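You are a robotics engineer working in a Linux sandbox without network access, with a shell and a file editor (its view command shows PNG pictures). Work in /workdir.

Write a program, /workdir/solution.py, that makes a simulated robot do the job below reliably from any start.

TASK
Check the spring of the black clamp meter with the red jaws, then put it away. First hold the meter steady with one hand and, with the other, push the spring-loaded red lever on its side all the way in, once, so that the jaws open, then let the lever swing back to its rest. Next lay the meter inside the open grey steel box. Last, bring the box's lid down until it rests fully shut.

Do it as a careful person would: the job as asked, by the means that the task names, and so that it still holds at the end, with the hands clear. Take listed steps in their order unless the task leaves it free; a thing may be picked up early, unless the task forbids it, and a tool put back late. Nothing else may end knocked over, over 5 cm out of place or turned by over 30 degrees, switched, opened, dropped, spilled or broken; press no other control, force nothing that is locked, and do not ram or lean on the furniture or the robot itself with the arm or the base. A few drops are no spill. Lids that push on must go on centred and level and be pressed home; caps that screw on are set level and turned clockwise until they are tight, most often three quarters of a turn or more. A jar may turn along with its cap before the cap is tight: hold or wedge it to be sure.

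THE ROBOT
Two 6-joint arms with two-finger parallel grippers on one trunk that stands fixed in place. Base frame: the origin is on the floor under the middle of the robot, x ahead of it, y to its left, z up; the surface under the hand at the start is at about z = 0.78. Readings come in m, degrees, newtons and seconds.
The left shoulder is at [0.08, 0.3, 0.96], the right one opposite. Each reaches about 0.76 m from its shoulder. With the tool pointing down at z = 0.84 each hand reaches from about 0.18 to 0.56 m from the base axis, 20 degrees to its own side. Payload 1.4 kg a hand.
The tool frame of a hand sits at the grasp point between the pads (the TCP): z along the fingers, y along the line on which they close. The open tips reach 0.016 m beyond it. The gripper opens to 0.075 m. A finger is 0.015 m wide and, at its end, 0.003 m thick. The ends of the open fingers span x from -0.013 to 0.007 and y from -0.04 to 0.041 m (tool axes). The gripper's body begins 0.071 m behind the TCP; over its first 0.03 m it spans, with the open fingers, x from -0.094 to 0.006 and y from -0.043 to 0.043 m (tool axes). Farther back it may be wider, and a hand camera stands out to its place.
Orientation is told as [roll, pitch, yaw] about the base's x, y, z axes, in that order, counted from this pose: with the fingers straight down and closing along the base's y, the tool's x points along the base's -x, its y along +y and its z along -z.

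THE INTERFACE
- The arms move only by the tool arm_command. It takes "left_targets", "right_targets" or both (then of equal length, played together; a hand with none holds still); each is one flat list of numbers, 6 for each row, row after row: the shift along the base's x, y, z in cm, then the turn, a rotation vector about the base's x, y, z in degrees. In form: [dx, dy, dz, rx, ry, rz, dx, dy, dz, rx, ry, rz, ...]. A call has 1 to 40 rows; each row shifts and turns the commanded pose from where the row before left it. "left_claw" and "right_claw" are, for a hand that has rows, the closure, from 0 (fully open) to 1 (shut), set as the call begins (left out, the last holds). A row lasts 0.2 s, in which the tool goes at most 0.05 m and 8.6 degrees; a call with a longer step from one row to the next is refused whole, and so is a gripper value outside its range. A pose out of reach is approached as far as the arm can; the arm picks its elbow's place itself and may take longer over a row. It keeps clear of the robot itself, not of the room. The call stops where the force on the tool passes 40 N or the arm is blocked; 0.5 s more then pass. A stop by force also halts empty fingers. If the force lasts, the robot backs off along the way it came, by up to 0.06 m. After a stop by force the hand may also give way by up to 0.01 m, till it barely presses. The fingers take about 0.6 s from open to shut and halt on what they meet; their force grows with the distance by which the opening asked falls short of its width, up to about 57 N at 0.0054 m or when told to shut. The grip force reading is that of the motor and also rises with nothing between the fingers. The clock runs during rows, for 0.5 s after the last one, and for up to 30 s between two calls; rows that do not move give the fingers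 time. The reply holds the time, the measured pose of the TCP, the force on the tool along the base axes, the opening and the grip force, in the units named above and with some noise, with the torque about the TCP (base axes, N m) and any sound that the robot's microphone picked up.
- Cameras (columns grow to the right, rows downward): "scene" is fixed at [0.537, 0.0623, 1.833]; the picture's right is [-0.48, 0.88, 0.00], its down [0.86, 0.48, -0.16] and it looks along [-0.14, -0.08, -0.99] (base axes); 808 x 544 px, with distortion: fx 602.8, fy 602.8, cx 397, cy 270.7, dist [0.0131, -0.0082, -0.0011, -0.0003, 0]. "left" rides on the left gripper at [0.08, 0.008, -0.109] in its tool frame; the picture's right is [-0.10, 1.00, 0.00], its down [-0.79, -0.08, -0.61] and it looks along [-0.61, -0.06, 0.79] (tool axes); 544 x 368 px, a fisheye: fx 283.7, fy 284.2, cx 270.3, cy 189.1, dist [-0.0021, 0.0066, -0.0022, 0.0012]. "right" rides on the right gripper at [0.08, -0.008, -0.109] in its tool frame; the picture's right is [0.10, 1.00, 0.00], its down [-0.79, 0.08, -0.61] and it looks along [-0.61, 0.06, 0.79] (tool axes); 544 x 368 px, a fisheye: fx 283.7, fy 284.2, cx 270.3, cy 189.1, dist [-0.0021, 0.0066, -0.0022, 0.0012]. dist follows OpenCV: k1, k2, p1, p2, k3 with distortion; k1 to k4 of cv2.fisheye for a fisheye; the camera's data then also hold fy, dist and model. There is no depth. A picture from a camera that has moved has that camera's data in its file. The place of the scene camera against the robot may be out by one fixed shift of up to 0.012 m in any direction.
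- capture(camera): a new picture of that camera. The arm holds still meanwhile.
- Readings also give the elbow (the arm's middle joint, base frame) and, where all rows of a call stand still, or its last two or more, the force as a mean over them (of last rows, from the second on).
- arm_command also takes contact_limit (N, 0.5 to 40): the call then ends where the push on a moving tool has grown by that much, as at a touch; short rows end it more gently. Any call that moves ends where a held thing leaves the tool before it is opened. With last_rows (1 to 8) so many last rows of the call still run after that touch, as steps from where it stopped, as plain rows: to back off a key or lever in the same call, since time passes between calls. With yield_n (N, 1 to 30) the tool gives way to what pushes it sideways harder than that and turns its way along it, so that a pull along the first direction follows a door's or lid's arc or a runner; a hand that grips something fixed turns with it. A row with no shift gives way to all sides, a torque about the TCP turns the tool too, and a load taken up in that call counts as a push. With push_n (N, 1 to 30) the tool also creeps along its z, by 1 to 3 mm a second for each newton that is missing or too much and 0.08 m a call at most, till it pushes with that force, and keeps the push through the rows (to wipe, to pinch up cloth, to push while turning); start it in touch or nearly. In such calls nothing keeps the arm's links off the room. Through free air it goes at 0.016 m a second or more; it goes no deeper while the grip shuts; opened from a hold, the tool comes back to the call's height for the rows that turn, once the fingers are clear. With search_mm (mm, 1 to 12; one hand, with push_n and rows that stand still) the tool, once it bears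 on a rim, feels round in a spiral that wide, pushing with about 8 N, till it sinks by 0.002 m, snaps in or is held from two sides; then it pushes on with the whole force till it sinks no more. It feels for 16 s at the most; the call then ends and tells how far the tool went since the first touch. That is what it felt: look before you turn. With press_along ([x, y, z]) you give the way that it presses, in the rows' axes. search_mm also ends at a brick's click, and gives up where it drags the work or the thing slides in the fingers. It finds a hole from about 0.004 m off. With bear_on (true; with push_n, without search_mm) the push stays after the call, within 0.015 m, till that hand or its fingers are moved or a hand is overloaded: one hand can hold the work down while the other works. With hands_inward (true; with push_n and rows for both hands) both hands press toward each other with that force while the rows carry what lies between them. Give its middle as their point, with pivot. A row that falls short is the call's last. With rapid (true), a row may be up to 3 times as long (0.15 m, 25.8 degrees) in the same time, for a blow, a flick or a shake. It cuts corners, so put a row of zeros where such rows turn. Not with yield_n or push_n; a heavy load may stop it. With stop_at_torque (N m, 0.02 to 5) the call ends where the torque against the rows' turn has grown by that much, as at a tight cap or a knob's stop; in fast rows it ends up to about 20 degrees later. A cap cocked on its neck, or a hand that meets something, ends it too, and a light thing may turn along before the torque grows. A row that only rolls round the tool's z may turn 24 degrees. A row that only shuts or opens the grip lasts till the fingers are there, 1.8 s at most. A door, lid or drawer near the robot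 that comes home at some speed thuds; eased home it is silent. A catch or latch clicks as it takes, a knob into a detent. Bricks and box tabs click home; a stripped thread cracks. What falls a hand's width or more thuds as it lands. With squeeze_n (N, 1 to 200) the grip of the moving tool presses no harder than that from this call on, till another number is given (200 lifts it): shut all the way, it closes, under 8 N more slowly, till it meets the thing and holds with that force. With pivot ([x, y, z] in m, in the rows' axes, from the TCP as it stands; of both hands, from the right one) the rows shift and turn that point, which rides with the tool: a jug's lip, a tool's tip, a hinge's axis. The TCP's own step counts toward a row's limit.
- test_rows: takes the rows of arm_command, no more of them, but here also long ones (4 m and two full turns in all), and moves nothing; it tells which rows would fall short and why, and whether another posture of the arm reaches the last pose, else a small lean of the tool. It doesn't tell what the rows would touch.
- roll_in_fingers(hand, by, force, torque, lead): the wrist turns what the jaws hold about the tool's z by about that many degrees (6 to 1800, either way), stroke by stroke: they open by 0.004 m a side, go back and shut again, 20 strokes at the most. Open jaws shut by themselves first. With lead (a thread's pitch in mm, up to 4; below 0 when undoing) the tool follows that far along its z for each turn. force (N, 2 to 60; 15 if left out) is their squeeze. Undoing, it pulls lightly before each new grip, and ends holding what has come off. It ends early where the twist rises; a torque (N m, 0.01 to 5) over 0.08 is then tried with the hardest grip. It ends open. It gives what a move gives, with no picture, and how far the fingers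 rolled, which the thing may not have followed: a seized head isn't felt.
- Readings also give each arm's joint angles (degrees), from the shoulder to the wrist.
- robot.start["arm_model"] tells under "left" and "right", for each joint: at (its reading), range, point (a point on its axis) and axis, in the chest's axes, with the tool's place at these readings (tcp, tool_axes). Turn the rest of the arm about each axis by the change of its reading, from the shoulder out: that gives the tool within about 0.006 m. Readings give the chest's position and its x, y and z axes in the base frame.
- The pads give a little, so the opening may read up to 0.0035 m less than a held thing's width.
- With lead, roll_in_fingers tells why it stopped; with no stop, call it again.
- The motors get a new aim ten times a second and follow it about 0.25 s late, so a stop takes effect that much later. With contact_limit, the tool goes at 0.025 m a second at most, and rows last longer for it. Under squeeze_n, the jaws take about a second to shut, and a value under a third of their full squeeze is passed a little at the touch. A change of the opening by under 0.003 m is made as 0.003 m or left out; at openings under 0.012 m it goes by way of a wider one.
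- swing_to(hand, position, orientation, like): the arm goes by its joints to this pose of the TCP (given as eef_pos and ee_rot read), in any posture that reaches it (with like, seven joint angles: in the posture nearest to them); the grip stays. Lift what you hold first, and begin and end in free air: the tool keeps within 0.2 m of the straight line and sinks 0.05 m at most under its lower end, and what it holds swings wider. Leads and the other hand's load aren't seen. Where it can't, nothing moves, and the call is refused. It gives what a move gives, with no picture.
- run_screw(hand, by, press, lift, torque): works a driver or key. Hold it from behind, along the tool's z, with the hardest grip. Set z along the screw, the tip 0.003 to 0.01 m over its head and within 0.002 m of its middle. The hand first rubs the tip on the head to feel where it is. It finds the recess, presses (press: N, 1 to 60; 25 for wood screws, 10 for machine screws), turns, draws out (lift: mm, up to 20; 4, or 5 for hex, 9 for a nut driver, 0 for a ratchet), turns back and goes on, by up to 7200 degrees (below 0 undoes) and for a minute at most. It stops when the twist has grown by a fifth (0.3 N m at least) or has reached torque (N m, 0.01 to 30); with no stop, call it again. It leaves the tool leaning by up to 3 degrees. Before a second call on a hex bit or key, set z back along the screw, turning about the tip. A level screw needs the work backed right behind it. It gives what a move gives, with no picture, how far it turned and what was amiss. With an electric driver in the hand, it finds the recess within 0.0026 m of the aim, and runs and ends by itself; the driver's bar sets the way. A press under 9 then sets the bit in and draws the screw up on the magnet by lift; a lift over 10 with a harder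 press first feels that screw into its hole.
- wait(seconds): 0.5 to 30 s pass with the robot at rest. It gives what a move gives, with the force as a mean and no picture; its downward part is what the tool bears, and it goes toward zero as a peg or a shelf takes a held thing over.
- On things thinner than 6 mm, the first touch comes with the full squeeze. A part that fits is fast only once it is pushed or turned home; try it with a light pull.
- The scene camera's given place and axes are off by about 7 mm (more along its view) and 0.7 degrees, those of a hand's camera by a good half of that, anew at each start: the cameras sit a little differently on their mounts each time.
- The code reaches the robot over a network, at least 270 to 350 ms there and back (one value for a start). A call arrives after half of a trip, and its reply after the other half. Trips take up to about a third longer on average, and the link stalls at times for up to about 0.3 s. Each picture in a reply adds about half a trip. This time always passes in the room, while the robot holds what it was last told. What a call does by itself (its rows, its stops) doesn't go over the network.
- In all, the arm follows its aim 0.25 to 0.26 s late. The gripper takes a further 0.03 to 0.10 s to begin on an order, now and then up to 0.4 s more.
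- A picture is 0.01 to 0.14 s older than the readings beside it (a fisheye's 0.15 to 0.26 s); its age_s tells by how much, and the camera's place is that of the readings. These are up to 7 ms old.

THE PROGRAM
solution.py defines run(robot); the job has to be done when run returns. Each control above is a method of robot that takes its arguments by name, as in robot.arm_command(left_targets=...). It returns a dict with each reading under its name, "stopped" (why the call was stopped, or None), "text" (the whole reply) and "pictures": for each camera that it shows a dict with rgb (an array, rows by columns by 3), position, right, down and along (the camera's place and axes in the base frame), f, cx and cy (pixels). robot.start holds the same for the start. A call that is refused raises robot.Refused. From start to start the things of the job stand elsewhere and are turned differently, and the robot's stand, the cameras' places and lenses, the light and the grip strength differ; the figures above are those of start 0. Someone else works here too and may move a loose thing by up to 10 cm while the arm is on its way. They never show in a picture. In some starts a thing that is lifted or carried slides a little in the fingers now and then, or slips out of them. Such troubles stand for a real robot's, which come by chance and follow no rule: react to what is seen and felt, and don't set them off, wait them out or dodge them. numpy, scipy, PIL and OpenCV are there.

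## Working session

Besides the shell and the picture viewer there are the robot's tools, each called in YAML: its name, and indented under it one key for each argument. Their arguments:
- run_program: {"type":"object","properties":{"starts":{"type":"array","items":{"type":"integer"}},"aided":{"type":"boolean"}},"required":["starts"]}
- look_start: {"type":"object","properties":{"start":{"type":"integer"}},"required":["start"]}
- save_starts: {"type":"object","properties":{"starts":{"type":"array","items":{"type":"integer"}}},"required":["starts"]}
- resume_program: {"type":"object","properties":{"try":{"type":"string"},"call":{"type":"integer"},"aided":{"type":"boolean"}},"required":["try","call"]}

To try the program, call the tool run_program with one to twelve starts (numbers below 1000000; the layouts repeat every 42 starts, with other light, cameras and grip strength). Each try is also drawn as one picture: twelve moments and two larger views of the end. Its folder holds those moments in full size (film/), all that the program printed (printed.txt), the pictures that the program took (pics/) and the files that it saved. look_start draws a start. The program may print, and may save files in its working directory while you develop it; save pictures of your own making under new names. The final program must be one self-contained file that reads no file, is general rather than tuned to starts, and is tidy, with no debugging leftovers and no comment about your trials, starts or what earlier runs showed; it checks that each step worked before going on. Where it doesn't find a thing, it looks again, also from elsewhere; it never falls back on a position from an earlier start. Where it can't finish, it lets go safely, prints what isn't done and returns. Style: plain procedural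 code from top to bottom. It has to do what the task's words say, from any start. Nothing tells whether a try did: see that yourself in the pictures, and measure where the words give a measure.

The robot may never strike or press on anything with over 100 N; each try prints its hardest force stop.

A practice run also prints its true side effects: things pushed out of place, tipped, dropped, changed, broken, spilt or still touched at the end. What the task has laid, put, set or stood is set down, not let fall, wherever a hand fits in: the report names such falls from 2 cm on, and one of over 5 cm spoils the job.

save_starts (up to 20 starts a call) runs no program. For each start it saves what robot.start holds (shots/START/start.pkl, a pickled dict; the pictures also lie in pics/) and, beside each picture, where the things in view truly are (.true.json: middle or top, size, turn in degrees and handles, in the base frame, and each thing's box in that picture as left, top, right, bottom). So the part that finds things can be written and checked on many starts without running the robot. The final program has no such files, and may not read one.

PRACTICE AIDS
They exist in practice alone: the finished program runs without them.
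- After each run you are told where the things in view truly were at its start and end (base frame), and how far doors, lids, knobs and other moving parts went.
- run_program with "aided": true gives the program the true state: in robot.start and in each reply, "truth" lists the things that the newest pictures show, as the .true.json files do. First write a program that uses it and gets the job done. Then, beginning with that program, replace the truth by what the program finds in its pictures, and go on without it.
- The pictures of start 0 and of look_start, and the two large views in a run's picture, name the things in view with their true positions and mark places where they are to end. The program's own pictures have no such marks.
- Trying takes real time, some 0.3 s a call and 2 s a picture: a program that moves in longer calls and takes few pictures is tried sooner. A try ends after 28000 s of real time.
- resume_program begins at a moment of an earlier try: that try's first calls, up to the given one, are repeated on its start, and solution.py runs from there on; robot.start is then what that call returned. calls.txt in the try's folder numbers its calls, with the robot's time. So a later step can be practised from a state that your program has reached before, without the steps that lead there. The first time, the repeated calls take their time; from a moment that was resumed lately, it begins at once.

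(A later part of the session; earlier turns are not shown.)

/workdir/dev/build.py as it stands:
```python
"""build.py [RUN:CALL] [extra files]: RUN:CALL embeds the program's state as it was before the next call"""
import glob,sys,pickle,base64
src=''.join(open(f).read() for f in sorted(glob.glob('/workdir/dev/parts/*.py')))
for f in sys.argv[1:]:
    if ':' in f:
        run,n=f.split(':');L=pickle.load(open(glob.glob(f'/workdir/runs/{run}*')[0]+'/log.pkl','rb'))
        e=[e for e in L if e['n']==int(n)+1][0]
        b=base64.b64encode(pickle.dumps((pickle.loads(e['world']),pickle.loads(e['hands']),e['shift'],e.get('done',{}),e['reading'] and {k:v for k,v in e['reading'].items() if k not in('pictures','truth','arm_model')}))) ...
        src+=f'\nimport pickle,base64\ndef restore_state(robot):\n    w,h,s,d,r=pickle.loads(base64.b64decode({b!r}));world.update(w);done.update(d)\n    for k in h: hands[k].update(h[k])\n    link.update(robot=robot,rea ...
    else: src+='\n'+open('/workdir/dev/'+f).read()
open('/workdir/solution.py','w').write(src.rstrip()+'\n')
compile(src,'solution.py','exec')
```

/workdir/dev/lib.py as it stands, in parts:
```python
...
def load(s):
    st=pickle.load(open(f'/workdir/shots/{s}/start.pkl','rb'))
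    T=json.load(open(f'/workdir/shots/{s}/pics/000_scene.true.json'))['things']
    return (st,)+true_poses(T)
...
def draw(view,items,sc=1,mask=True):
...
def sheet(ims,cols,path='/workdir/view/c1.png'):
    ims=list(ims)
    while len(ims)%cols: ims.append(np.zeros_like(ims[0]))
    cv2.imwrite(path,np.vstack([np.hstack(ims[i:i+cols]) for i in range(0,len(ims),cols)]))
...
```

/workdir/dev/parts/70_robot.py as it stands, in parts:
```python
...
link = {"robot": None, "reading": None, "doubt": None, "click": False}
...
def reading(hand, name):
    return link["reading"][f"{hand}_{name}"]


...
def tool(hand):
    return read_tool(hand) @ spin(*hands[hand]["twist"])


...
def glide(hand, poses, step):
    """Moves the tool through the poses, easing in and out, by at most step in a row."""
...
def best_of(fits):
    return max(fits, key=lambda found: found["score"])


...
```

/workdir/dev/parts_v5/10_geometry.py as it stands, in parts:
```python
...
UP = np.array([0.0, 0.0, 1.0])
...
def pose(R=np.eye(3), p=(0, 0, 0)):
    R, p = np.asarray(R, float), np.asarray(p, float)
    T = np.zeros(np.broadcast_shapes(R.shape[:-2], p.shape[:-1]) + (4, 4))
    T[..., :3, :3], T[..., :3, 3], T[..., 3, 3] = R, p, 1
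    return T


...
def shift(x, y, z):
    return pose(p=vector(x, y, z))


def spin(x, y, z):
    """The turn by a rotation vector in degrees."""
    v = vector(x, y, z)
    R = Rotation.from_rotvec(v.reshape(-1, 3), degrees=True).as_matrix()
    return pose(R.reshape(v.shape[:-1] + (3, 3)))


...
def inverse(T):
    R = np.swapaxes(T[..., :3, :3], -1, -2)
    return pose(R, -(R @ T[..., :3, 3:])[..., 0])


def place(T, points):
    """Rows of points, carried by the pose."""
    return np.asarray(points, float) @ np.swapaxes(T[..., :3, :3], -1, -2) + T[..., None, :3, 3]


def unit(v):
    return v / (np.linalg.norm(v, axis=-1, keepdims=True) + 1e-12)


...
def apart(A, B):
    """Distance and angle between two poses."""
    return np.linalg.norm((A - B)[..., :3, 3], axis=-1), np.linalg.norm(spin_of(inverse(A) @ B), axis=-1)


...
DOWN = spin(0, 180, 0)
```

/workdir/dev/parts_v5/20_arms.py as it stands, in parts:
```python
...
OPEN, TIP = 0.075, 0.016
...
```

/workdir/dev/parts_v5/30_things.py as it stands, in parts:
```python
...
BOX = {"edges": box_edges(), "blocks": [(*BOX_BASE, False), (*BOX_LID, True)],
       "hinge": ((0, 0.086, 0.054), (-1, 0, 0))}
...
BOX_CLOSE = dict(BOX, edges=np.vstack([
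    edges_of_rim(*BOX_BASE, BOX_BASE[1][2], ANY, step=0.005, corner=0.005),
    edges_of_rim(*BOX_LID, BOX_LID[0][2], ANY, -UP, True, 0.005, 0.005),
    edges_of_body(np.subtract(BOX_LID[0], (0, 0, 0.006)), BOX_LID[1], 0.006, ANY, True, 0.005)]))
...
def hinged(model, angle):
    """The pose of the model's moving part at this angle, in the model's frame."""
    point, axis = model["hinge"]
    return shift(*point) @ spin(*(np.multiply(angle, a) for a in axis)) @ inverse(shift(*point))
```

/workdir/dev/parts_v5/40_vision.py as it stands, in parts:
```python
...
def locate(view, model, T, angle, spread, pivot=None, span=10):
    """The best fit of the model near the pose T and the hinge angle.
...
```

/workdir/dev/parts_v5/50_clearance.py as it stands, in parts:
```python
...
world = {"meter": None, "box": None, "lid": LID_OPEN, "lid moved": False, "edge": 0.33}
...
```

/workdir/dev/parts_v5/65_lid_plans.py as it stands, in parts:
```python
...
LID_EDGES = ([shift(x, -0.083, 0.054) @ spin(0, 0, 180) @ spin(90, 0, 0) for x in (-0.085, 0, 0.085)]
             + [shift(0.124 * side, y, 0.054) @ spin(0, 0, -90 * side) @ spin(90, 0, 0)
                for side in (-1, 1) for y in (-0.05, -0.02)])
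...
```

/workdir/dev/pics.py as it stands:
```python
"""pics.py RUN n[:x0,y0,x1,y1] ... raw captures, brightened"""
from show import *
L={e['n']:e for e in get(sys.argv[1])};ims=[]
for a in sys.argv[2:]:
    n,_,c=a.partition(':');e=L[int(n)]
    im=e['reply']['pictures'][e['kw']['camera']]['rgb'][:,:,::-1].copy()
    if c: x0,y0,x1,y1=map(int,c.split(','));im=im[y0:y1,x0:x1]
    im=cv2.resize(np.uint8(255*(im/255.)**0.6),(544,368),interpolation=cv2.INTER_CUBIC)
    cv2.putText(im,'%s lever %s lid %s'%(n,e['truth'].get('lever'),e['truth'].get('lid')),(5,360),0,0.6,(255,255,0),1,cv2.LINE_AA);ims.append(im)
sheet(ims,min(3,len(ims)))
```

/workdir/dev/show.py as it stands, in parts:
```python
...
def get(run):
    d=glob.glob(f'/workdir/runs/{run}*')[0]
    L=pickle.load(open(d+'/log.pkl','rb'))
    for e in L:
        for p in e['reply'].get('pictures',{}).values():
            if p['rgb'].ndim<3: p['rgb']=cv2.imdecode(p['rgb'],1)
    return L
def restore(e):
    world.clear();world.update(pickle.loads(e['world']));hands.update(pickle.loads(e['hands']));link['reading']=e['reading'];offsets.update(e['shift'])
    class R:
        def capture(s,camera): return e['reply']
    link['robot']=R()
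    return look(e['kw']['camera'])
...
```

View /workdir/view/c1.png

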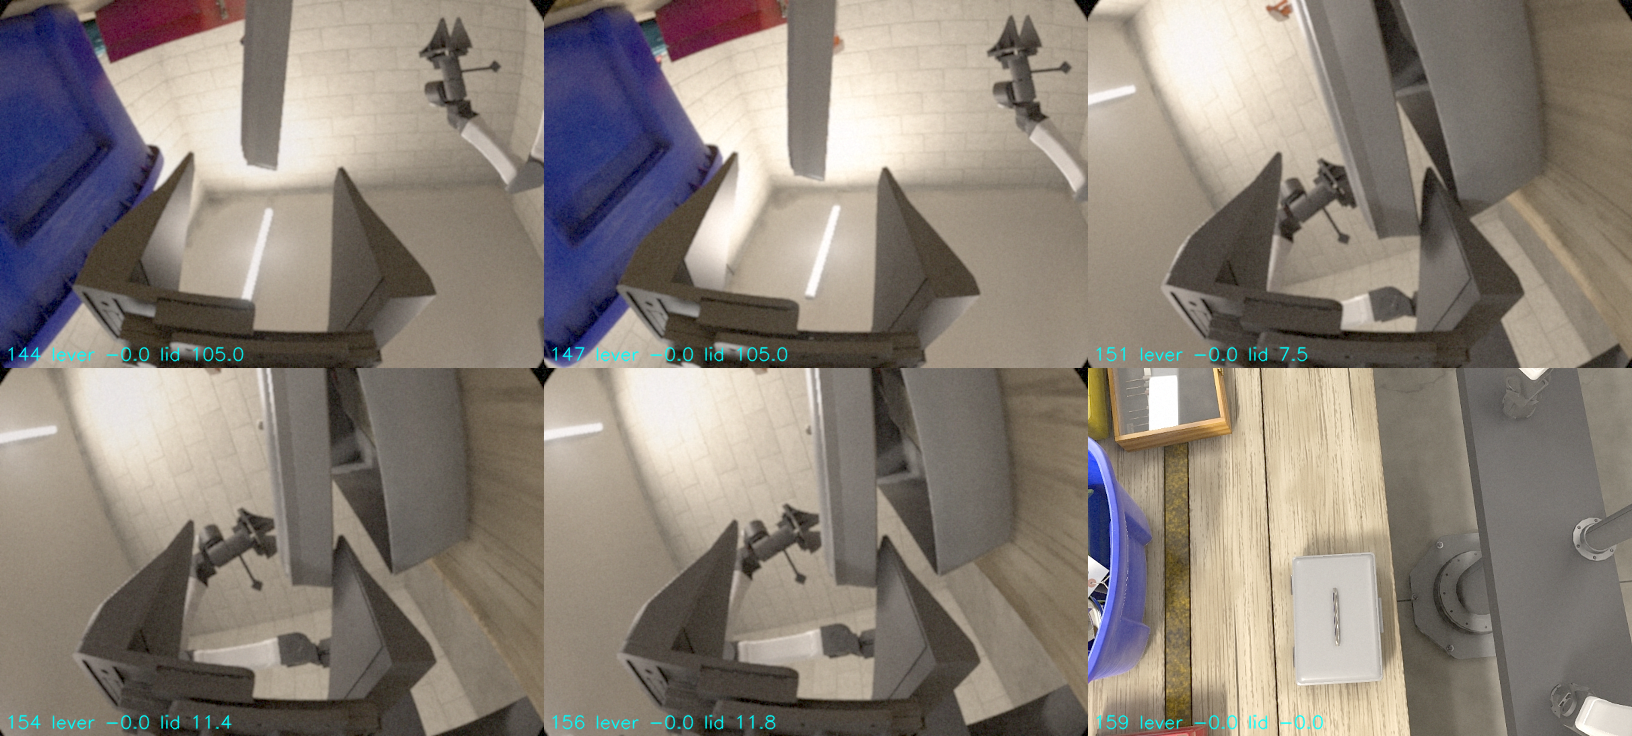

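```bash
cd /workdir/dev; sed -n 1,30p show.py; cat > t52.py <<'E'
"""pad slope along exit vs box shift"""
from show import *
import glob,pickle,os
exec(''.join(open(f).read() for f in sorted(glob.glob('parts/*.py'))))
np.set_printoptions(precision=1,suppress=True,linewidth=200)
for d in sorted(glob.glob('../runs/03[7-9]_*')+glob.glob('../runs/04*')):
    if not os.path.exists(d+'/log.pkl'): continue
    L=pickle.load(open(d+'/log.pkl','rb'))
    tr=open(d+'/trace.txt').read()
    m=re.findall(r"== lid \('(\w+)', (\d+), (\d+)",tr)
    if not m: continue
    hand=m[-1][0]
    ks=[i for i,e in enumerate(L) if e['name']=='capture' and e['kw']['camera']==hand and e['truth'].get('lid',105)<60]
    if not ks: continue
    k=ks[0]
    nx=[i for i in range(k+1,len(L)) if L[i]['name']=='arm_command'][:2]
    def T(i):
        r=L[i]['reply'];h=pickle.loads(L[i]['hands'])
        return pose(Rotation.from_euler('xyz',r[hand+'_ee_rot'],degrees=True).as_matrix(),r[hand+'_eef_pos'])@DOWN@spin(*h[hand]['twist'])
    A,B=T(nx[0]),T(nx[1]);v=(B-A)[:3,3]
    n=A[:3,1]*np.sign(A[2,1])
    h=unit(v*[1,1,0])
    b0=L[k]['truth']['box'];b1=L[-1]['truth']['box'];bs=L[0]['truth'].get('box',b0)
    nb=(inverse(b0)[:3,:3]@n); zb=inverse(b0)[:3,:3]@A[:3,2]
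    print(d[8:].ljust(12),hand[0],m[-1][1].rjust(2),m[-1][2],'lift slope %5.1f'%np.degrees(np.arcsin(n@unit(v))),'pad tilt %4.1f'%np.degrees(np.arccos(n[2])),'dz %5.1f'%(1000*v[2]),'n(box)',np.round(nb*100),'z(box)',np.round(zb*100),'box moved before %4.1f in exit %4.1f'%(1000*apart(bs,b0)[0],1000*apart(b0,b1)[0]),'F',np.array(L[nx[1]]['reply'][hand+'_force']))
E
python t52.py
```

```text
"""show.py run [n n n...] : captures of a run with best fits"""
from lib import *
import sys
def get(run):
    d=glob.glob(f'/workdir/runs/{run}*')[0]
    L=pickle.load(open(d+'/log.pkl','rb'))
    for e in L:
        for p in e['reply'].get('pictures',{}).values():
            if p['rgb'].ndim<3: p['rgb']=cv2.imdecode(p['rgb'],1)
    return L
def restore(e):
    world.clear();world.update(pickle.loads(e['world']));hands.update(pickle.loads(e['hands']));link['reading']=e['reading'];offsets.update(e['shift'])
    class R:
        def capture(s,camera): return e['reply']
    link['robot']=R()
    return look(e['kw']['camera'])
if __name__=='__main__':
    L=get(sys.argv[1]);ns=[int(a) for a in sys.argv[2:]];ims=[]
    for e in L:
        if e['name']!='capture' or (ns and e['n'] not in ns): continue
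        v=restore(e);items=[];txt=''
        for name in ('meter','box'):
            F=[f for f in e.get('fits',[]) if f[0]==name]
            if F:
                _,v['camera'],f=max(F,key=lambda f:f[2]['score']);items.append((BOX_CLOSE if name=='box' and e['kw']['camera']!='scene' else MODELS[name][0],f['pose'],f['angle'],(0,255,0) if name=='meter' else (0,255,255)));txt+=' %s %.2f/%d'%(name,f['match'],f['points'])
        im=draw(v,items,1,os.environ.get('MASK','0')=='1')
        if im.shape[0]!=368: im=cv2.resize(im,(544,368),interpolation=cv2.INTER_AREA)
        cv2.putText(im,'%d %s'%(e['n'],e['kw']['camera'])+txt,(5,360),0,0.55,(255,255,0),1,cv2.LINE_AA);ims.append(im)
    sheet(ims,min(len(ims),4 if len(ims)>9 else 3))
037_start17  r  7 12 lift slope  20.6 pad tilt 18.8 dz  29.6 n(box) [25. 20. 95.] z(box) [ 94.  20. -29.] box moved before  0.0 in exit  1.0 F [ 2.7  1.4 -3.7]
037_start25  l 10 12 lift slope   5.7 pad tilt 16.8 dz  15.7 n(box) [-22.  18.  96.] z(box) [-94.  22. -26.] box moved before  0.0 in exit  0.0 F [ 3.7  1.1 -2.1]
037_start28  l 12 12 lift slope  -7.6 pad tilt 16.2 dz   4.2 n(box) [-21.  19.  96.] z(box) [-98.  -4. -20.] box moved before  0.0 in exit  0.0 F [ 1.  -0.9 -2.4]
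037_start31  r 10 12 lift slope  14.2 pad tilt 28.0 dz  24.0 n(box) [-22.  41.  88.] z(box) [-97.  -4. -23.] box moved before  0.0 in exit  0.0 F [ 2.5  2.9 -4.9]
037_start34  l  1 12 lift slope -10.0 pad tilt 36.2 dz  23.3 n(box) [ 2. 59. 81.] z(box) [ 49.  70. -52.] box moved before  0.0 in exit  0.0 F [-1.6  4.3  0.6]
037_start38  r 10 12 lift slope   3.2 pad tilt 18.1 dz  12.3 n(box) [-22.  22.  95.] z(box) [-95.  18. -26.] box moved before  0.0 in exit  0.0 F [ 1.8  3.9 -3.1]
038_start14  l  7 12 lift slope   6.0 pad tilt 17.2 dz  14.2 n(box) [22. 20. 96.] z(box) [ 95.  20. -26.] box moved before  0.0 in exit  0.0 F [ 2.2 -1.1 -3.7]
038_start2   l  1 12 lift slope -13.5 pad tilt 36.3 dz  20.2 n(box) [ 1. 59. 81.] z(box) [ 70.  57. -43.] box moved before  0.0 in exit  0.0 F [0.2 6.6 1. ]
038_start21  r 10 12 lift slope  18.2 pad tilt 19.6 dz  24.9 n(box) [-24.  23.  94.] z(box) [-93.  21. -29.] box moved before  0.0 in exit  0.0 F [ 1.3  2.  -2.5]
038_start23  l  5 12 lift slope -13.7 pad tilt 35.7 dz  18.1 n(box) [ 1. 58. 81.] z(box) [ 26.  78. -57.] box moved before  0.0 in exit  0.0 F [ 1.2 -0.5 -3.4]
038_start26  r 10 12 lift slope  19.5 pad tilt 18.8 dz  27.0 n(box) [-25.  20.  95.] z(box) [-93.  22. -29.] box moved before  0.0 in exit  0.0 F [ 0.5  2.9 -2.3]
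038_start35  r 10 12 lift slope  12.1 pad tilt 30.6 dz  19.6 n(box) [-24.  45.  86.] z(box) [-97.  -3. -25.] box moved before  0.0 in exit  2.2 F [ 0.2  0.8 -0.1]
038_start39  r  1 12 lift slope -18.9 pad tilt 36.6 dz  13.6 n(box) [ 1. 60. 80.] z(box) [ 49.  69. -52.] box moved before  0.0 in exit  0.0 F [-4.9 -0.4  1.4]
038_start5   r  7 12 lift slope  16.4 pad tilt 18.0 dz  25.1 n(box) [25. 18. 95.] z(box) [ 93.  23. -29.] box moved before  0.0 in exit  0.0 F [ 1.9  1.2 -2.2]
038_start59  r  7 12 lift slope  22.1 pad tilt 19.1 dz  29.3 n(box) [25. 20. 95.] z(box) [ 93.  23. -30.] box moved before  0.0 in exit  0.0 F [ 4.3  2.8 -4.8]
038_start8   l 10 12 lift slope  -2.3 pad tilt 17.1 dz   9.3 n(box) [-23.  19.  96.] z(box) [-94.  21. -26.] box moved before  0.0 in exit  0.0 F [-3.5 -4.5  1. ]
039_start10  r 10 12 lift slope   2.0 pad tilt 28.4 dz  14.8 n(box) [-22.  42.  88.] z(box) [-97.  -1. -24.] box moved before  0.0 in exit  0.0 F [ 0.6  3.3 -3.6]
039_start11  r 10 12 lift slope   3.7 pad tilt 30.0 dz  12.7 n(box) [-27.  42.  87.] z(box) [-94. -30. -15.] box moved before  0.0 in exit  0.0 F [ 1.8  2.1 -2.4]
039_start12  r 10 12 lift slope  12.7 pad tilt 29.0 dz  21.0 n(box) [-22.  43.  87.] z(box) [-97.  -5. -23.] box moved before  0.0 in exit  2.2 F [ 1.6  2.2 -3. ]
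039_start13  r 10 12 lift slope   5.6 pad tilt 17.2 dz  15.5 n(box) [-22.  20.  96.] z(box) [-95.  19. -25.] box moved before  0.0 in exit  0.0 F [ 1.1  3.2 -3.1]
039_start15  l  4 12 lift slope -15.4 pad tilt 37.4 dz  17.7 n(box) [ 1. 61. 79.] z(box) [-51.  69. -52.] box moved before  0.0 in exit  0.0 F [-4.6 -6.6 -0.2]
039_start16  r  7 12 lift slope   7.7 pad tilt 17.3 dz  18.0 n(box) [22. 20. 95.] z(box) [ 98.  -5. -21.] box moved before  0.0 in exit  0.0 F [ 6.7  2.1 -1.6]
039_start18  r  7 12 lift slope   2.9 pad tilt 25.6 dz  16.6 n(box) [22. 37. 90.] z(box) [ 97.  -3. -22.] box moved before  0.0 in exit  0.0 F [ 8.1  2.5 -1.4]
039_start4   l  4 12 lift slope -11.0 pad tilt 36.7 dz  22.1 n(box) [ 1. 60. 80.] z(box) [-49.  70. -52.] box moved before  0.0 in exit  0.0 F [-4.3 -2.6  0.8]
039_start6   l  1 12 lift slope -26.2 pad tilt 36.5 dz   8.6 n(box) [-0. 60. 80.] z(box) [ 49.  70. -52.] box moved before  0.0 in exit  0.0 F [ 0.8  5.1 -2.8]
039_start7   l  7 12 lift slope  21.8 pad tilt 20.6 dz  28.6 n(box) [25. 25. 94.] z(box) [ 94.  18. -30.] box moved before  0.0 in exit  0.0 F [ 2.3 -1.1 -3.3]
039_start81  r  1 12 lift slope -14.8 pad tilt 36.5 dz  17.8 n(box) [-2. 59. 80.] z(box) [ 50.  70. -51.] box moved before  0.0 in exit  0.0 F [-4.8  0.2 -1. ]
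039_start9   r  7 12 lift slope   2.8 pad tilt 16.6 dz  13.9 n(box) [22. 19. 96.] z(box) [ 95.  20. -25.] box moved before  0.0 in exit  0.0 F [ 4.9  1.9 -2.1]
040_start42  r  7 12 lift slope   3.0 pad tilt 26.7 dz  23.9 n(box) [42. 16. 89.] z(box) [ 87. -34. -35.] box moved before  0.0 in exit  0.0 F [ 7.7  1.1 -1.7]
040_start45  l  7 12 lift slope  -6.2 pad tilt 27.0 dz  13.3 n(box) [41. 20. 89.] z(box) [ 89. -31. -34.] box moved before  0.0 in exit  0.0 F [ 3.3 -1.8 -4.4]
040_start48  l  1 12 lift slope -27.4 pad tilt 36.3 dz   7.6 n(box) [ 1. 59. 81.] z(box) [ 50.  70. -52.] box moved before  0.0 in exit  0.0 F [ 1.   4.9 -2.5]
040_start61  r 10 12 lift slope   1.4 pad tilt 28.0 dz  10.3 n(box) [-22.  41.  88.] z(box) [-97.  -7. -22.] box moved before  0.0 in exit 51.5 F [ 4.   7.  -5.3]
040_start62  r 10 12 lift slope  -1.6 pad tilt 17.2 dz   9.7 n(box) [-22.  20.  96.] z(box) [-94.  22. -26.] box moved before  0.0 in exit  0.0 F [ 0.2 -1.5 -2.2]
040_start64  r  9 12 lift slope   7.1 pad tilt 16.9 dz  17.6 n(box) [24. 17. 96.] z(box) [ 83. -55. -11.] box moved before  1.0 in exit  1.4 F [ 5.5  3.4 -2.5]
040_start66  l  4 12 lift slope  -9.3 pad tilt 38.0 dz  20.5 n(box) [ 1. 61. 79.] z(box) [-52.  67. -52.] box moved before  0.0 in exit  0.0 F [-3.2 -3.7 -0.6]
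040_start67  l 10 12 lift slope   0.4 pad tilt 16.8 dz  11.2 n(box) [-20.  21.  96.] z(box) [-94.  22. -25.] box moved before  0.0 in exit  0.0 F [ 3.9  0.8 -2.9]
040_start69  l  7 12 lift slope  -1.1 pad tilt 17.3 dz   9.4 n(box) [20. 22. 96.] z(box) [ 94.  23. -25.] box moved before  0.0 in exit  0.0 F [ 3.3 -1.4 -2.8]
040_start70  l 10 12 lift slope  -8.3 pad tilt 27.0 dz  13.6 n(box) [-41.  19.  89.] z(box) [-91.  -8. -41.] box moved before  7.1 in exit  0.0 F [-0.6 -1.6 -0.7]
040_start71  l  1 12 lift slope -14.1 pad tilt 37.3 dz  19.7 n(box) [-1. 61. 80.] z(box) [ 49.  70. -52.] box moved before  0.0 in exit  0.0 F [-1.8  8.  -0.9]
040_start72  l  1 12 lift slope -13.4 pad tilt 37.1 dz  19.8 n(box) [-1. 60. 80.] z(box) [ 50.  69. -52.] box moved before  0.0 in exit  0.0 F [-1.2  4.3 -1.2]
```

```bash
cd /workdir/dev; python pics.py 040_start61 151:260,130,440,270 154:260,130,440,270 156:260,130,440,270; grep -n "" ../runs/040_start61/calls.txt | sed -n 148,158p | cut -c1-200; cat exp*.py | tail -30; ls
```

```text
148:148 300.6 s arm_command
149:149 303.7 s arm_command
150:150 308.4 s arm_command
151:151 308.6 s capture
152:152 311.0 s arm_command
153:153 314.8 s arm_command
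154:154 315.1 s capture
155:155 318.4 s arm_command
156:156 318.7 s capture
157:157 322.0 s arm_command
158:158 331.1 s arm_command
def note(tag,r,h=None):
    if 'left_eef_pos' in r: S['r']=r
    LOG.append((tag,S['r'],r))
    if h:
        tr={t['name']:t for t in r.get('truth',[])}
        print(tag,r['t'],r['stopped'],r[h+'_eef_pos'],r[h+'_ee_rot'],'F',r[h+'_force'],'gap',r[h+'_finger_gap'],r[h+'_grasp_force'],'lid',tr.get('cash box lid',{}).get('now'),'lever',tr.get('clamp meter jaw lever',{}).get('now'),[l for l in r['text'].split('\n') if not any(l.startswith(k) for k in ('t:','left_','right_','chest','left joints','right joints'))])
    return r
def rows_between(A,B,step,turn=7.0):
    d=B[:3,3]-A[:3,3];v=np.degrees(rotvec(B[:3,:3]@A[:3,:3].T))
    n=int(max(1,np.ceil(np.linalg.norm(d)/step),np.ceil(np.linalg.norm(v)/turn)))
    return [list(map(float,np.r_[d*100,v]/n))]*n
def go(robot,h,T,step=0.03,tag='go',**kw):
    rows=rows_between(tool_pose(S['r'],h),T,step)
    return note(tag,robot.arm_command(**{h+'_targets':sum(rows,[])},**kw),h)
def shift(robot,h,d,n=1,tag='shift',**kw):
    return note(tag,robot.arm_command(**{h+'_targets':[float(x)*100/n for x in list(d)+[0,0,0]]*n},**kw),h)
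def claw(robot,h,c,**kw):
    return note('claw',robot.arm_command(**{h+'_targets':[0]*24,h+'_claw':c},**kw),h)
def swing(robot,h,T):
    print('want',T[:3,3],joints_for(h,T))
    return note('swing',robot.swing_to(hand=h,position=list(map(float,T[:3,3])),orientation=list(map(float,euler(T)))),h)
def cap(robot,c,tag='cap'):
    return note(tag,robot.capture(camera=c))
def truth(r,name):
    return [t for t in r['truth'] if t['name']==name and 'centre' in t][0]
def run(robot):
    S['r']=robot.start
    LOG.append(('start',robot.start,robot.start))
    try: experiment(robot)
    finally: pickle.dump(LOG,open('log.pkl','wb'))
am.py
ba.py
base.py
brief.sh
build.py
crop.py
debug.py
e1.py
e10.py
e11.py
e2.py
e3.py
e4.py
e5.py
e6.py
e7.py
e8.py
e9.py
ed.py
exp1.py
exp10.py
exp11.py
exp12.py
exp13.py
exp14.py
exp2.py
exp3.py
exp4.py
exp5.py
exp6.py
exp7.py
exp8.py
exp9.py
expcommon.py
lev.py
lib.py
mont.py
parts
parts_v1
parts_v2
parts_v3
parts_v4
parts_v5
pics.py
pics2.py
pushes.sh
show.py
summ.py
t1.py
t10.py
t11.py
t12.py
t13.py
t14.py
t15.py
t16.py
t17.py
t18.py
t19.py
t2.py
t20.py
t21.py
t22.py
t23.py
t24.py
t25.py
t26.py
t27.py
t28.py
t29.py
t3.py
t30.py
t31.py
t32.py
t33.py
t34.py
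t35.py
t36.py
t37.py
t38.py
t39.py
t4.py
t40.py
t41.py
t42.py
t43.py
t44.py
t45.py
t46.py
t47.py
t48.py
t49.py
t5.py
t50.py
t51.py
t52.py
t6.py
t7.py
t8.py
t9.py
tile.py
```

View /workdir/view/c1.png

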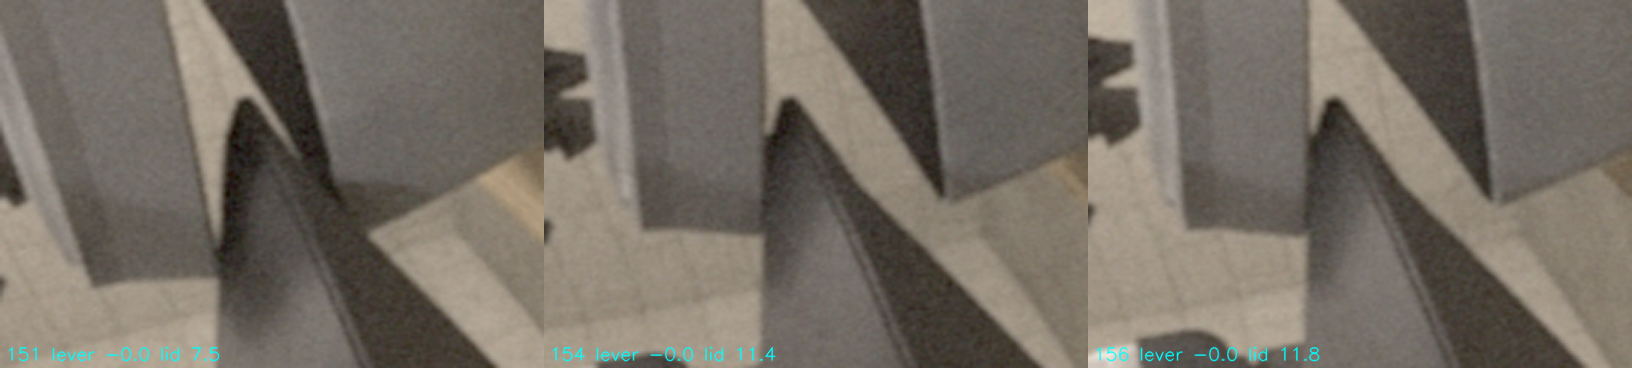

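```bash
cd /workdir/dev; cat > exp15.py <<'E'
ROLL=__ROLL__
def run(robot):
    restore_state(robot);link['robot']=robot
    hand='right'
    def tr(tag):
        r=robot.capture(camera='scene');t={(x['name'],'centre' in x):x for x in r['truth']}
        b=t.get(('cash box',True));l=t.get(('cash box lid',True))
        print(tag,'box',b and (b['centre'],b['yaw']),'lid',l and (l['centre'],l['now']),'F',reading(hand,'force'),reading(hand,'eef_pos'),link['click'])
    link['click']=False
    T=tool(hand);s=-np.sign(T[2,1])
    tr('start')
    at=shift(0.0,s*OPEN/2,0)
    print('heel rise',-T[2,0])
    if ROLL: glide(hand,[T@at@spin(0,0,ROLL)@inverse(at)],0.006)
    print('heel rise',-tool(hand)[2,0]);tr('rolled')
    d=-0.05*(world['box']@LID_EDGES[5])[:3,2]
    glide(hand,[shift(*d)@tool(hand)],0.004);tr('out')
    glide(hand,[shift(*d/2)@tool(hand)],0.004);tr('out2')
E
sed 's/__ROLL__/0/' exp15.py > exp15a.py; python build.py 040_start61:152 exp15a.py
```

```text
(no output)
```

resume_program:
  try: "040_start61"
  call: 152
  aided: true

```text
start 61: the program ran to its end; ended at 319 s after 6 calls; force stops 0; side effects: none; picture: runs/041_start61/film.png
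truly, at the start (base frame, m): clamp meter middle [0.467, -0.144, 0.795], turned 126.0 degrees; clamp meter jaw lever middle [0.462, -0.092, 0.795], turned to -0.0 degrees (shut 0.0, open 24.0); cash box top [0.502, 0.153, 0.784], turned -101.0 degrees; cash box lid middle [0.63, 0.128, 0.914], turned to 105.0 degrees (shut 0.0, open 105.0); cash box middle [0.502, 0.153, 0.806], turned -101.0 degrees; bit case latch middle [0.692, -0.461, 0.825], turned to -0.0 degrees (shut 0.0, open 100.0); bit case lid middle [0.814, -0.447, 0.835], turned to -0.0 degrees (shut 0.0, open 100.0)
truly, at the end (base frame, m): clamp meter middle [0.512, 0.138, 0.799], turned 59.0 degrees; clamp meter jaw lever middle [0.558, 0.163, 0.799], turned to -0.0 degrees (shut 0.0, open 24.0); cash box top [0.502, 0.153, 0.784], turned -101.0 degrees; cash box lid middle [0.5, 0.153, 0.856], turned to -0.0 degrees (shut 0.0, open 105.0); cash box middle [0.502, 0.153, 0.806], turned -101.0 degrees
truly, parts that move: clamp meter jaw lever turns from 0 (shut) to 24 (open) degrees: -0 at the start, -0 to 24 on the way, -0 at the end; cash box lid turns from 0 (shut) to 105 (open) degrees: 105 at the start, -0 to 105 on the way, -0 at the end; bit case latch turns from 0 (shut) to 100 (open) degrees: -0 at the start, -0 to -0 on the way, -0 at the end; bit case lid turns from 0 (shut) to 100 (open) degrees: -0 at the start, -0 to -0 on the way, -0 at the end; carton end flap turns from -70 (shut) to 40 (open) degrees: -0.1 at the start, -0.1 to -0.1 on the way, -0.1 at the end; carton bottom flap turns from -100 (shut) to 30 (open) degrees: 0.1 at the start, 0.1 to 0.1 on the way, 0.1 at the end
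start box ([0.502, 0.153, 0.806], -101.0) lid ([0.504, 0.153, 0.87], 8.8) F [-3.7, -1.3, -0.2] [0.4493, 0.0498, 0.8733] False
heel rise 0.41706756112031285
heel rise 0.41706756112031285
rolled box ([0.502, 0.153, 0.806], -101.0) lid ([0.504, 0.153, 0.87], 8.8) F [-3.7, -1.3, -0.2] [0.4493, 0.0498, 0.8733] False
out box ([0.502, 0.153, 0.806], -101.0) lid ([0.5, 0.153, 0.856], -0.0) F [1.1, 1.4, -3.2] [0.4486, 0.0028, 0.8864] True
out2 box ([0.502, 0.153, 0.806], -101.0) lid ([0.5, 0.153, 0.856], -0.0) F [1.2, 2.0, -2.4] [0.4441, -0.0203, 0.8877] True
```

```bash
cd /workdir/dev; cat > exp15.py <<'E'
ROLL=__ROLL__
def run(robot):
    restore_state(robot);link['robot']=robot
    hand='right'
    def tr(tag):
        r=robot.capture(camera='scene');t={(x['name'],'centre' in x):x for x in r['truth']}
        b=t.get(('cash box',True));l=t.get(('cash box lid',True))
        print(tag,'box',b and (b['centre'],b['yaw']),'lid',l and (l['centre'],l['now']),'F',reading(hand,'force'),reading(hand,'eef_pos'),link['click'])
    link['click']=False
    T=tool(hand);s=-np.sign(T[2,1])
    at=shift(0.0,s*OPEN/2,0)
    print('heel rise',-T[2,0])
    if ROLL: glide(hand,[T@at@spin(0,0,ROLL)@inverse(at)],0.006);tr('rolled')
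    print('heel rise',-tool(hand)[2,0])
    d=-0.05*(world['box']@LID_EDGES[5])[:3,2]
    glide(hand,[shift(*d)@tool(hand)],0.004);tr('out')
E
sed 's/__ROLL__/0/' exp15.py > exp15a.py; python build.py 040_start61:152 exp15a.py
```

```text
(no output)
```

resume_program:
  try: "040_start61"
  call: 152
  aided: true

```text
start 61: the program ran to its end; ended at 315 s after 2 calls; force stops 0; side effects: none; picture: runs/042_start61/film.png
truly, at the start (base frame, m): clamp meter middle [0.467, -0.144, 0.795], turned 126.0 degrees; clamp meter jaw lever middle [0.462, -0.092, 0.795], turned to -0.0 degrees (shut 0.0, open 24.0); cash box top [0.502, 0.153, 0.784], turned -101.0 degrees; cash box lid middle [0.63, 0.128, 0.914], turned to 105.0 degrees (shut 0.0, open 105.0); cash box middle [0.502, 0.153, 0.806], turned -101.0 degrees; bit case latch middle [0.692, -0.461, 0.825], turned to -0.0 degrees (shut 0.0, open 100.0); bit case lid middle [0.814, -0.447, 0.835], turned to -0.0 degrees (shut 0.0, open 100.0)
truly, at the end (base frame, m): clamp meter middle [0.512, 0.138, 0.799], turned 59.0 degrees; clamp meter jaw lever middle [0.558, 0.163, 0.799], turned to -0.0 degrees (shut 0.0, open 24.0); cash box lid middle [0.5, 0.153, 0.856], turned to -0.0 degrees (shut 0.0, open 105.0); cash box middle [0.502, 0.153, 0.806], turned -101.0 degrees; tag string middle [0.873, 0.027, 0.978]
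truly, parts that move: clamp meter jaw lever turns from 0 (shut) to 24 (open) degrees: -0 at the start, -0 to -0 on the way, -0 at the end; cash box lid turns from 0 (shut) to 105 (open) degrees: 105 at the start, -0 to 105 on the way, -0 at the end; bit case latch turns from 0 (shut) to 100 (open) degrees: -0 at the start, -0 to -0 on the way, -0 at the end; bit case lid turns from 0 (shut) to 100 (open) degrees: -0 at the start, -0 to -0 on the way, -0 at the end; inner red case latch turns from 0 (shut) to 110 (open) degrees: 0 at the start, 0 to 0 on the way, 0 at the end
heel rise 0.41706756112031285
heel rise 0.41706756112031285
out box ([0.502, 0.153, 0.806], -101.0) lid ([0.5, 0.153, 0.856], -0.0) F [1.6, 1.7, -3.5] [0.4489, 0.0035, 0.8865] True
```

```bash
cd /workdir/dev; sed 's/__ROLL__/7/' exp15.py > exp15a.py; python build.py 040_start61:152 exp15a.py
```

```text
(no output)
```

resume_program:
  try: "040_start61"
  call: 152
  aided: true

```text
start 61: the program ran to its end; ended at 317 s after 4 calls; force stops 0; side effects: none; picture: runs/043_start61/film.png
truly, at the start (base frame, m): clamp meter middle [0.467, -0.144, 0.795], turned 126.0 degrees; clamp meter jaw lever middle [0.462, -0.092, 0.795], turned to -0.0 degrees (shut 0.0, open 24.0); cash box top [0.502, 0.153, 0.784], turned -101.0 degrees; cash box lid middle [0.63, 0.128, 0.914], turned to 105.0 degrees (shut 0.0, open 105.0); cash box middle [0.502, 0.153, 0.806], turned -101.0 degrees; bit case latch middle [0.692, -0.461, 0.825], turned to -0.0 degrees (shut 0.0, open 100.0); bit case lid middle [0.814, -0.447, 0.835], turned to -0.0 degrees (shut 0.0, open 100.0)
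truly, at the end (base frame, m): clamp meter middle [0.512, 0.138, 0.799], turned 59.0 degrees; clamp meter jaw lever middle [0.558, 0.164, 0.799], turned to -0.0 degrees (shut 0.0, open 24.0); cash box lid middle [0.5, 0.153, 0.856], turned to -0.0 degrees (shut 0.0, open 105.0); cash box middle [0.502, 0.153, 0.806], turned -101.0 degrees; tag string middle [0.873, 0.027, 0.978]
truly, parts that move: clamp meter jaw lever turns from 0 (shut) to 24 (open) degrees: -0 at the start, -0 to -0 on the way, -0 at the end; cash box lid turns from 0 (shut) to 105 (open) degrees: 105 at the start, -0 to 105 on the way, -0 at the end; bit case latch turns from 0 (shut) to 100 (open) degrees: -0 at the start, -0 to -0 on the way, -0 at the end; bit case lid turns from 0 (shut) to 100 (open) degrees: -0 at the start, -0 to -0 on the way, -0 at the end; inner red case latch turns from 0 (shut) to 110 (open) degrees: 0 at the start, 0 to 0 on the way, 0 at the end
heel rise 0.41706756112031285
rolled box ([0.502, 0.153, 0.806], -101.0) lid ([0.504, 0.153, 0.87], 9.3) F [-4.0, -1.8, -2.9] [0.4533, 0.0503, 0.8706] False
heel rise 0.514422438050778
out box ([0.502, 0.153, 0.806], -101.0) lid ([0.5, 0.153, 0.856], -0.0) F [2.7, 2.8, -3.7] [0.4528, 0.0028, 0.8854] True
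```

```bash
cd /workdir/dev; cat > t53.py <<'E'
from show import *
np.set_printoptions(precision=1,suppress=True,linewidth=200)
L={e['n']:e for e in get(sys.argv[1])};ims=[]
for n in map(int,sys.argv[2:]):
    e=L[n];v=restore(e);hand=e['kw']['camera'];a=e['truth']['lid']
    world['box']=e['truth']['box']
    f=best_of(locate(v,BOX_CLOSE,shift(*d)@world['box'],a,(0.008,0.008,0.008,3,3,3,0.1),shift(*tool(hand)[:3,3]),span=12) for d in [(0,0,0),(-.005,.012,0),(0,.012,.01),(0,.012,-.01)])
    T=inverse(f['pose']@hinged(BOX,a))@tool(hand);s=-np.sign(T[2,1])
    print(n,'match',f['match'],'lid',a)
    for name,p in dict(tip_front=(0.007,16),tip_back=(-0.007,16),back0=(-0.021,0),back19=(-0.038,-19),front0=(0.007,0)).items():
        print('  ',name,1000*(place(T,[(p[0],s*OPEN/2,p[1]/1000)])[0]-[0.124,-0.083,0.054]))
    ims.append(draw(v,[(BOX_CLOSE,f['pose'],a,(0,255,255))],1,False))
sheet(ims,3)
E
python t53.py 040_start61 151 154 156
```

```text
151 match 0.7721519 lid 7.5
   tip_front [-24.9  27.  -15.2]
   tip_back [-25.7  13.9 -10.3]
   back0 [-10.9   1.   -2.1]
   back19 [  6.7 -14.6   7.8]
   front0 [ -9.2  27.2 -11.8]
154 match 0.88808376 lid 11.4
   tip_front [-8.1 33.1 -2.5]
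   tip_back [-9.4 19.5  0.5]
   back0 [5.1 4.3 3.5]
   back19 [ 22.4 -14.1   7.2]
   front0 [ 7.8 31.5 -2.5]
156 match 0.8782162 lid 11.8
   tip_front [-6.1 33.8 -2.1]
   tip_back [-8.2 20.3  0.7]
   back0 [5.5 4.2 3.3]
   back19 [ 21.7 -15.2   6.5]
   front0 [ 9.7 31.4 -2.3]
```

View /workdir/view/c1.png

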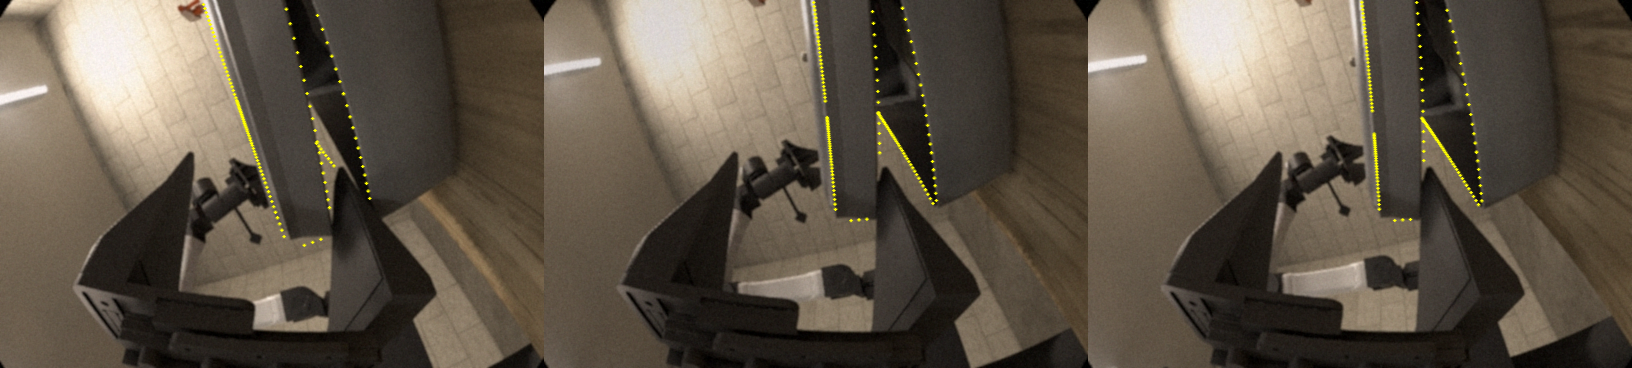

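```bash
cd /workdir/dev; cat > exp16.py <<'E'
MODE='__MODE__'
def run(robot):
    restore_state(robot);link['robot']=robot
    hand='right'
    def tr(tag):
        r=robot.capture(camera='scene');t={(x['name'],'centre' in x):x for x in r['truth']}
        b=t.get(('cash box',True));l=t.get(('cash box lid',True))
        print(tag,'box',b and (b['centre'],b['yaw']),'lid',l and (l['centre'],l['now']),'F',reading(hand,'force'),reading(hand,'eef_pos'),link['click'])
    link['click']=False
    T=tool(hand);s=-np.sign(T[2,1])
    at=shift(0.0,s*OPEN/2,TIP)
    d=-(world['box']@LID_EDGES[5])[:3,2]
    tr('start')
    if MODE=='pull': goal=shift(*0.015*d)@T
    if MODE=='dip': goal=shift(*0.008*d)@T@at@spin(-s*12,0,0)@inverse(at)
    if MODE=='roll': goal=shift(*0.008*d)@T@at@spin(0,0,-15)@inverse(at)
    if MODE=='lift': goal=shift(*0.008*d+0.02*UP)@T
    if MODE=='sink': goal=shift(*0.008*d-0.02*UP)@T
    print('z axis',T[2,2],goal[2,2])
    glide(hand,[goal],0.004);tr(MODE)
    if not link['click']: glide(hand,[shift(*0.015*d)@tool(hand)],0.004);tr('out')
E
sed 's/__MODE__/pull/' exp16.py > exp16a.py; python build.py 040_start61:154 exp16a.py
```

```text
(no output)
```

resume_program:
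  try: "040_start61"
  call: 154
  aided: true

```text
start 61: the program ran to its end; ended at 321 s after 5 calls; force stops 0; side effects: cash box was pushed out of place; cash box lid is still touched; cash box lid does not stay where it was left; picture: runs/044_start61/film.png
truly, at the start (base frame, m): clamp meter middle [0.467, -0.144, 0.795], turned 126.0 degrees; clamp meter jaw lever middle [0.462, -0.092, 0.795], turned to -0.0 degrees (shut 0.0, open 24.0); cash box top [0.502, 0.153, 0.784], turned -101.0 degrees; cash box lid middle [0.63, 0.128, 0.914], turned to 105.0 degrees (shut 0.0, open 105.0); cash box middle [0.502, 0.153, 0.806], turned -101.0 degrees; bit case latch middle [0.692, -0.461, 0.825], turned to -0.0 degrees (shut 0.0, open 100.0); bit case lid middle [0.814, -0.447, 0.835], turned to -0.0 degrees (shut 0.0, open 100.0)
truly, at the end (base frame, m): clamp meter middle [0.49, 0.096, 0.799], turned 68.0 degrees; clamp meter jaw lever middle [0.532, 0.129, 0.799], turned to -0.0 degrees (shut 0.0, open 24.0); cash box lid middle [0.48, 0.107, 0.874], turned to 11.5 degrees (shut 0.0, open 105.0); cash box middle [0.476, 0.107, 0.806], turned -91.0 degrees
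truly, parts that move: clamp meter jaw lever turns from 0 (shut) to 24 (open) degrees: -0 at the start, -0 to -0 on the way, -0 at the end; cash box lid turns from 0 (shut) to 105 (open) degrees: 105 at the start, 8.8 to 105 on the way, 11.5 at the end; bit case latch turns from 0 (shut) to 100 (open) degrees: -0 at the start, -0 to -0 on the way, -0 at the end; bit case lid turns from 0 (shut) to 100 (open) degrees: -0 at the start, -0 to -0 on the way, -0 at the end; inner red case latch turns from 0 (shut) to 110 (open) degrees: 0 at the start, 0 to 0 on the way, 0 at the end
start box ([0.489, 0.131, 0.806], -95.0) lid ([0.493, 0.131, 0.873], 11.4) F [4.0, 7.0, -5.3] [0.4452, 0.0066, 0.8836] False
z axis -0.1966423853430976 -0.1966423853430976
pull box ([0.483, 0.119, 0.806], -93.0) lid ([0.487, 0.119, 0.874], 11.5) F [4.2, 5.5, -4.9] [0.4427, -0.0083, 0.8838] False
out box ([0.476, 0.107, 0.806], -91.0) lid ([0.48, 0.107, 0.874], 11.5) F [4.5, 5.6, -5.6] [0.4396, -0.0233, 0.884] False
```

```bash
cd /workdir/dev; sed 's/__MODE__/dip/' exp16.py > exp16a.py; python build.py 040_start61:154 exp16a.py
```

```text
(no output)
```

resume_program:
  try: "040_start61"
  call: 154
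  aided: true

```text
start 61: the program ran to its end; ended at 321 s after 5 calls; force stops 0; side effects: none; picture: runs/045_start61/film.png
truly, at the start (base frame, m): clamp meter middle [0.467, -0.144, 0.795], turned 126.0 degrees; clamp meter jaw lever middle [0.462, -0.092, 0.795], turned to -0.0 degrees (shut 0.0, open 24.0); cash box top [0.502, 0.153, 0.784], turned -101.0 degrees; cash box lid middle [0.63, 0.128, 0.914], turned to 105.0 degrees (shut 0.0, open 105.0); cash box middle [0.502, 0.153, 0.806], turned -101.0 degrees; bit case latch middle [0.692, -0.461, 0.825], turned to -0.0 degrees (shut 0.0, open 100.0); bit case lid middle [0.814, -0.447, 0.835], turned to -0.0 degrees (shut 0.0, open 100.0)
truly, at the end (base frame, m): clamp meter middle [0.498, 0.109, 0.799], turned 67.0 degrees; clamp meter jaw lever middle [0.54, 0.141, 0.799], turned to -0.0 degrees (shut 0.0, open 24.0); cash box lid middle [0.483, 0.121, 0.856], turned to -0.0 degrees (shut 0.0, open 105.0); cash box middle [0.485, 0.121, 0.806], turned -93.0 degrees; tag string middle [0.873, 0.027, 0.978]
truly, parts that move: clamp meter jaw lever turns from 0 (shut) to 24 (open) degrees: -0 at the start, -0 to -0 on the way, -0 at the end; cash box lid turns from 0 (shut) to 105 (open) degrees: 105 at the start, -0 to 105 on the way, -0 at the end; bit case latch turns from 0 (shut) to 100 (open) degrees: -0 at the start, -0 to -0 on the way, -0 at the end; bit case lid turns from 0 (shut) to 100 (open) degrees: -0 at the start, -0 to -0 on the way, -0 at the end; inner red case latch turns from 0 (shut) to 110 (open) degrees: 0 at the start, 0 to 0 on the way, 0 at the end
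start box ([0.489, 0.131, 0.806], -95.0) lid ([0.493, 0.131, 0.873], 11.4) F [4.0, 7.0, -5.3] [0.4452, 0.0066, 0.8836] False
z axis -0.1966423853430976 -0.37956607041165613
dip box ([0.488, 0.128, 0.806], -94.0) lid ([0.493, 0.128, 0.876], 13.2) F [-0.9, 2.1, -2.8] [0.4459, 0.0083, 0.8898] False
out box ([0.485, 0.121, 0.806], -93.0) lid ([0.483, 0.121, 0.856], -0.0) F [2.4, 2.6, -4.0] [0.4432, -0.0133, 0.8811] True
```

```bash
cd /workdir/dev; sed 's/__MODE__/roll/' exp16.py > exp16a.py; python build.py 040_start61:154 exp16a.py
```

```text
(no output)
```

resume_program:
  try: "040_start61"
  call: 154
  aided: true

```text
start 61: the program ran to its end; ended at 321 s after 5 calls; force stops 0; side effects: none; picture: runs/046_start61/film.png
truly, at the start (base frame, m): clamp meter middle [0.467, -0.144, 0.795], turned 126.0 degrees; clamp meter jaw lever middle [0.462, -0.092, 0.795], turned to -0.0 degrees (shut 0.0, open 24.0); cash box top [0.502, 0.153, 0.784], turned -101.0 degrees; cash box lid middle [0.63, 0.128, 0.914], turned to 105.0 degrees (shut 0.0, open 105.0); cash box middle [0.502, 0.153, 0.806], turned -101.0 degrees; bit case latch middle [0.692, -0.461, 0.825], turned to -0.0 degrees (shut 0.0, open 100.0); bit case lid middle [0.814, -0.447, 0.835], turned to -0.0 degrees (shut 0.0, open 100.0)
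truly, at the end (base frame, m): clamp meter middle [0.499, 0.113, 0.799], turned 65.0 degrees; clamp meter jaw lever middle [0.542, 0.144, 0.799], turned to -0.0 degrees (shut 0.0, open 24.0); cash box lid middle [0.484, 0.126, 0.856], turned to -0.0 degrees (shut 0.0, open 105.0); cash box middle [0.486, 0.125, 0.806], turned -94.0 degrees
truly, parts that move: clamp meter jaw lever turns from 0 (shut) to 24 (open) degrees: -0 at the start, -0 to -0 on the way, -0 at the end; cash box lid turns from 0 (shut) to 105 (open) degrees: 105 at the start, -0 to 105 on the way, -0 at the end; bit case latch turns from 0 (shut) to 100 (open) degrees: -0 at the start, -0 to -0 on the way, -0 at the end; bit case lid turns from 0 (shut) to 100 (open) degrees: -0 at the start, -0 to -0 on the way, -0 at the end; inner red case latch turns from 0 (shut) to 110 (open) degrees: 0 at the start, 0 to 0 on the way, 0 at the end
start box ([0.489, 0.131, 0.806], -95.0) lid ([0.493, 0.131, 0.873], 11.4) F [4.0, 7.0, -5.3] [0.4452, 0.0066, 0.8836] False
z axis -0.1966423853430976 -0.1966423853430976
roll box ([0.486, 0.126, 0.806], -94.0) lid ([0.487, 0.125, 0.867], 6.8) F [0.9, 1.5, 0.1] [0.4326, -0.0037, 0.8769] False
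out box ([0.486, 0.125, 0.806], -94.0) lid ([0.484, 0.126, 0.856], -0.0) F [3.4, 2.3, -4.7] [0.4315, -0.0185, 0.8827] True
```

```bash
cd /workdir/dev; sed 's/__MODE__/lift/' exp16.py > exp16a.py; python build.py 040_start61:154 exp16a.py
```

```text
(no output)
```

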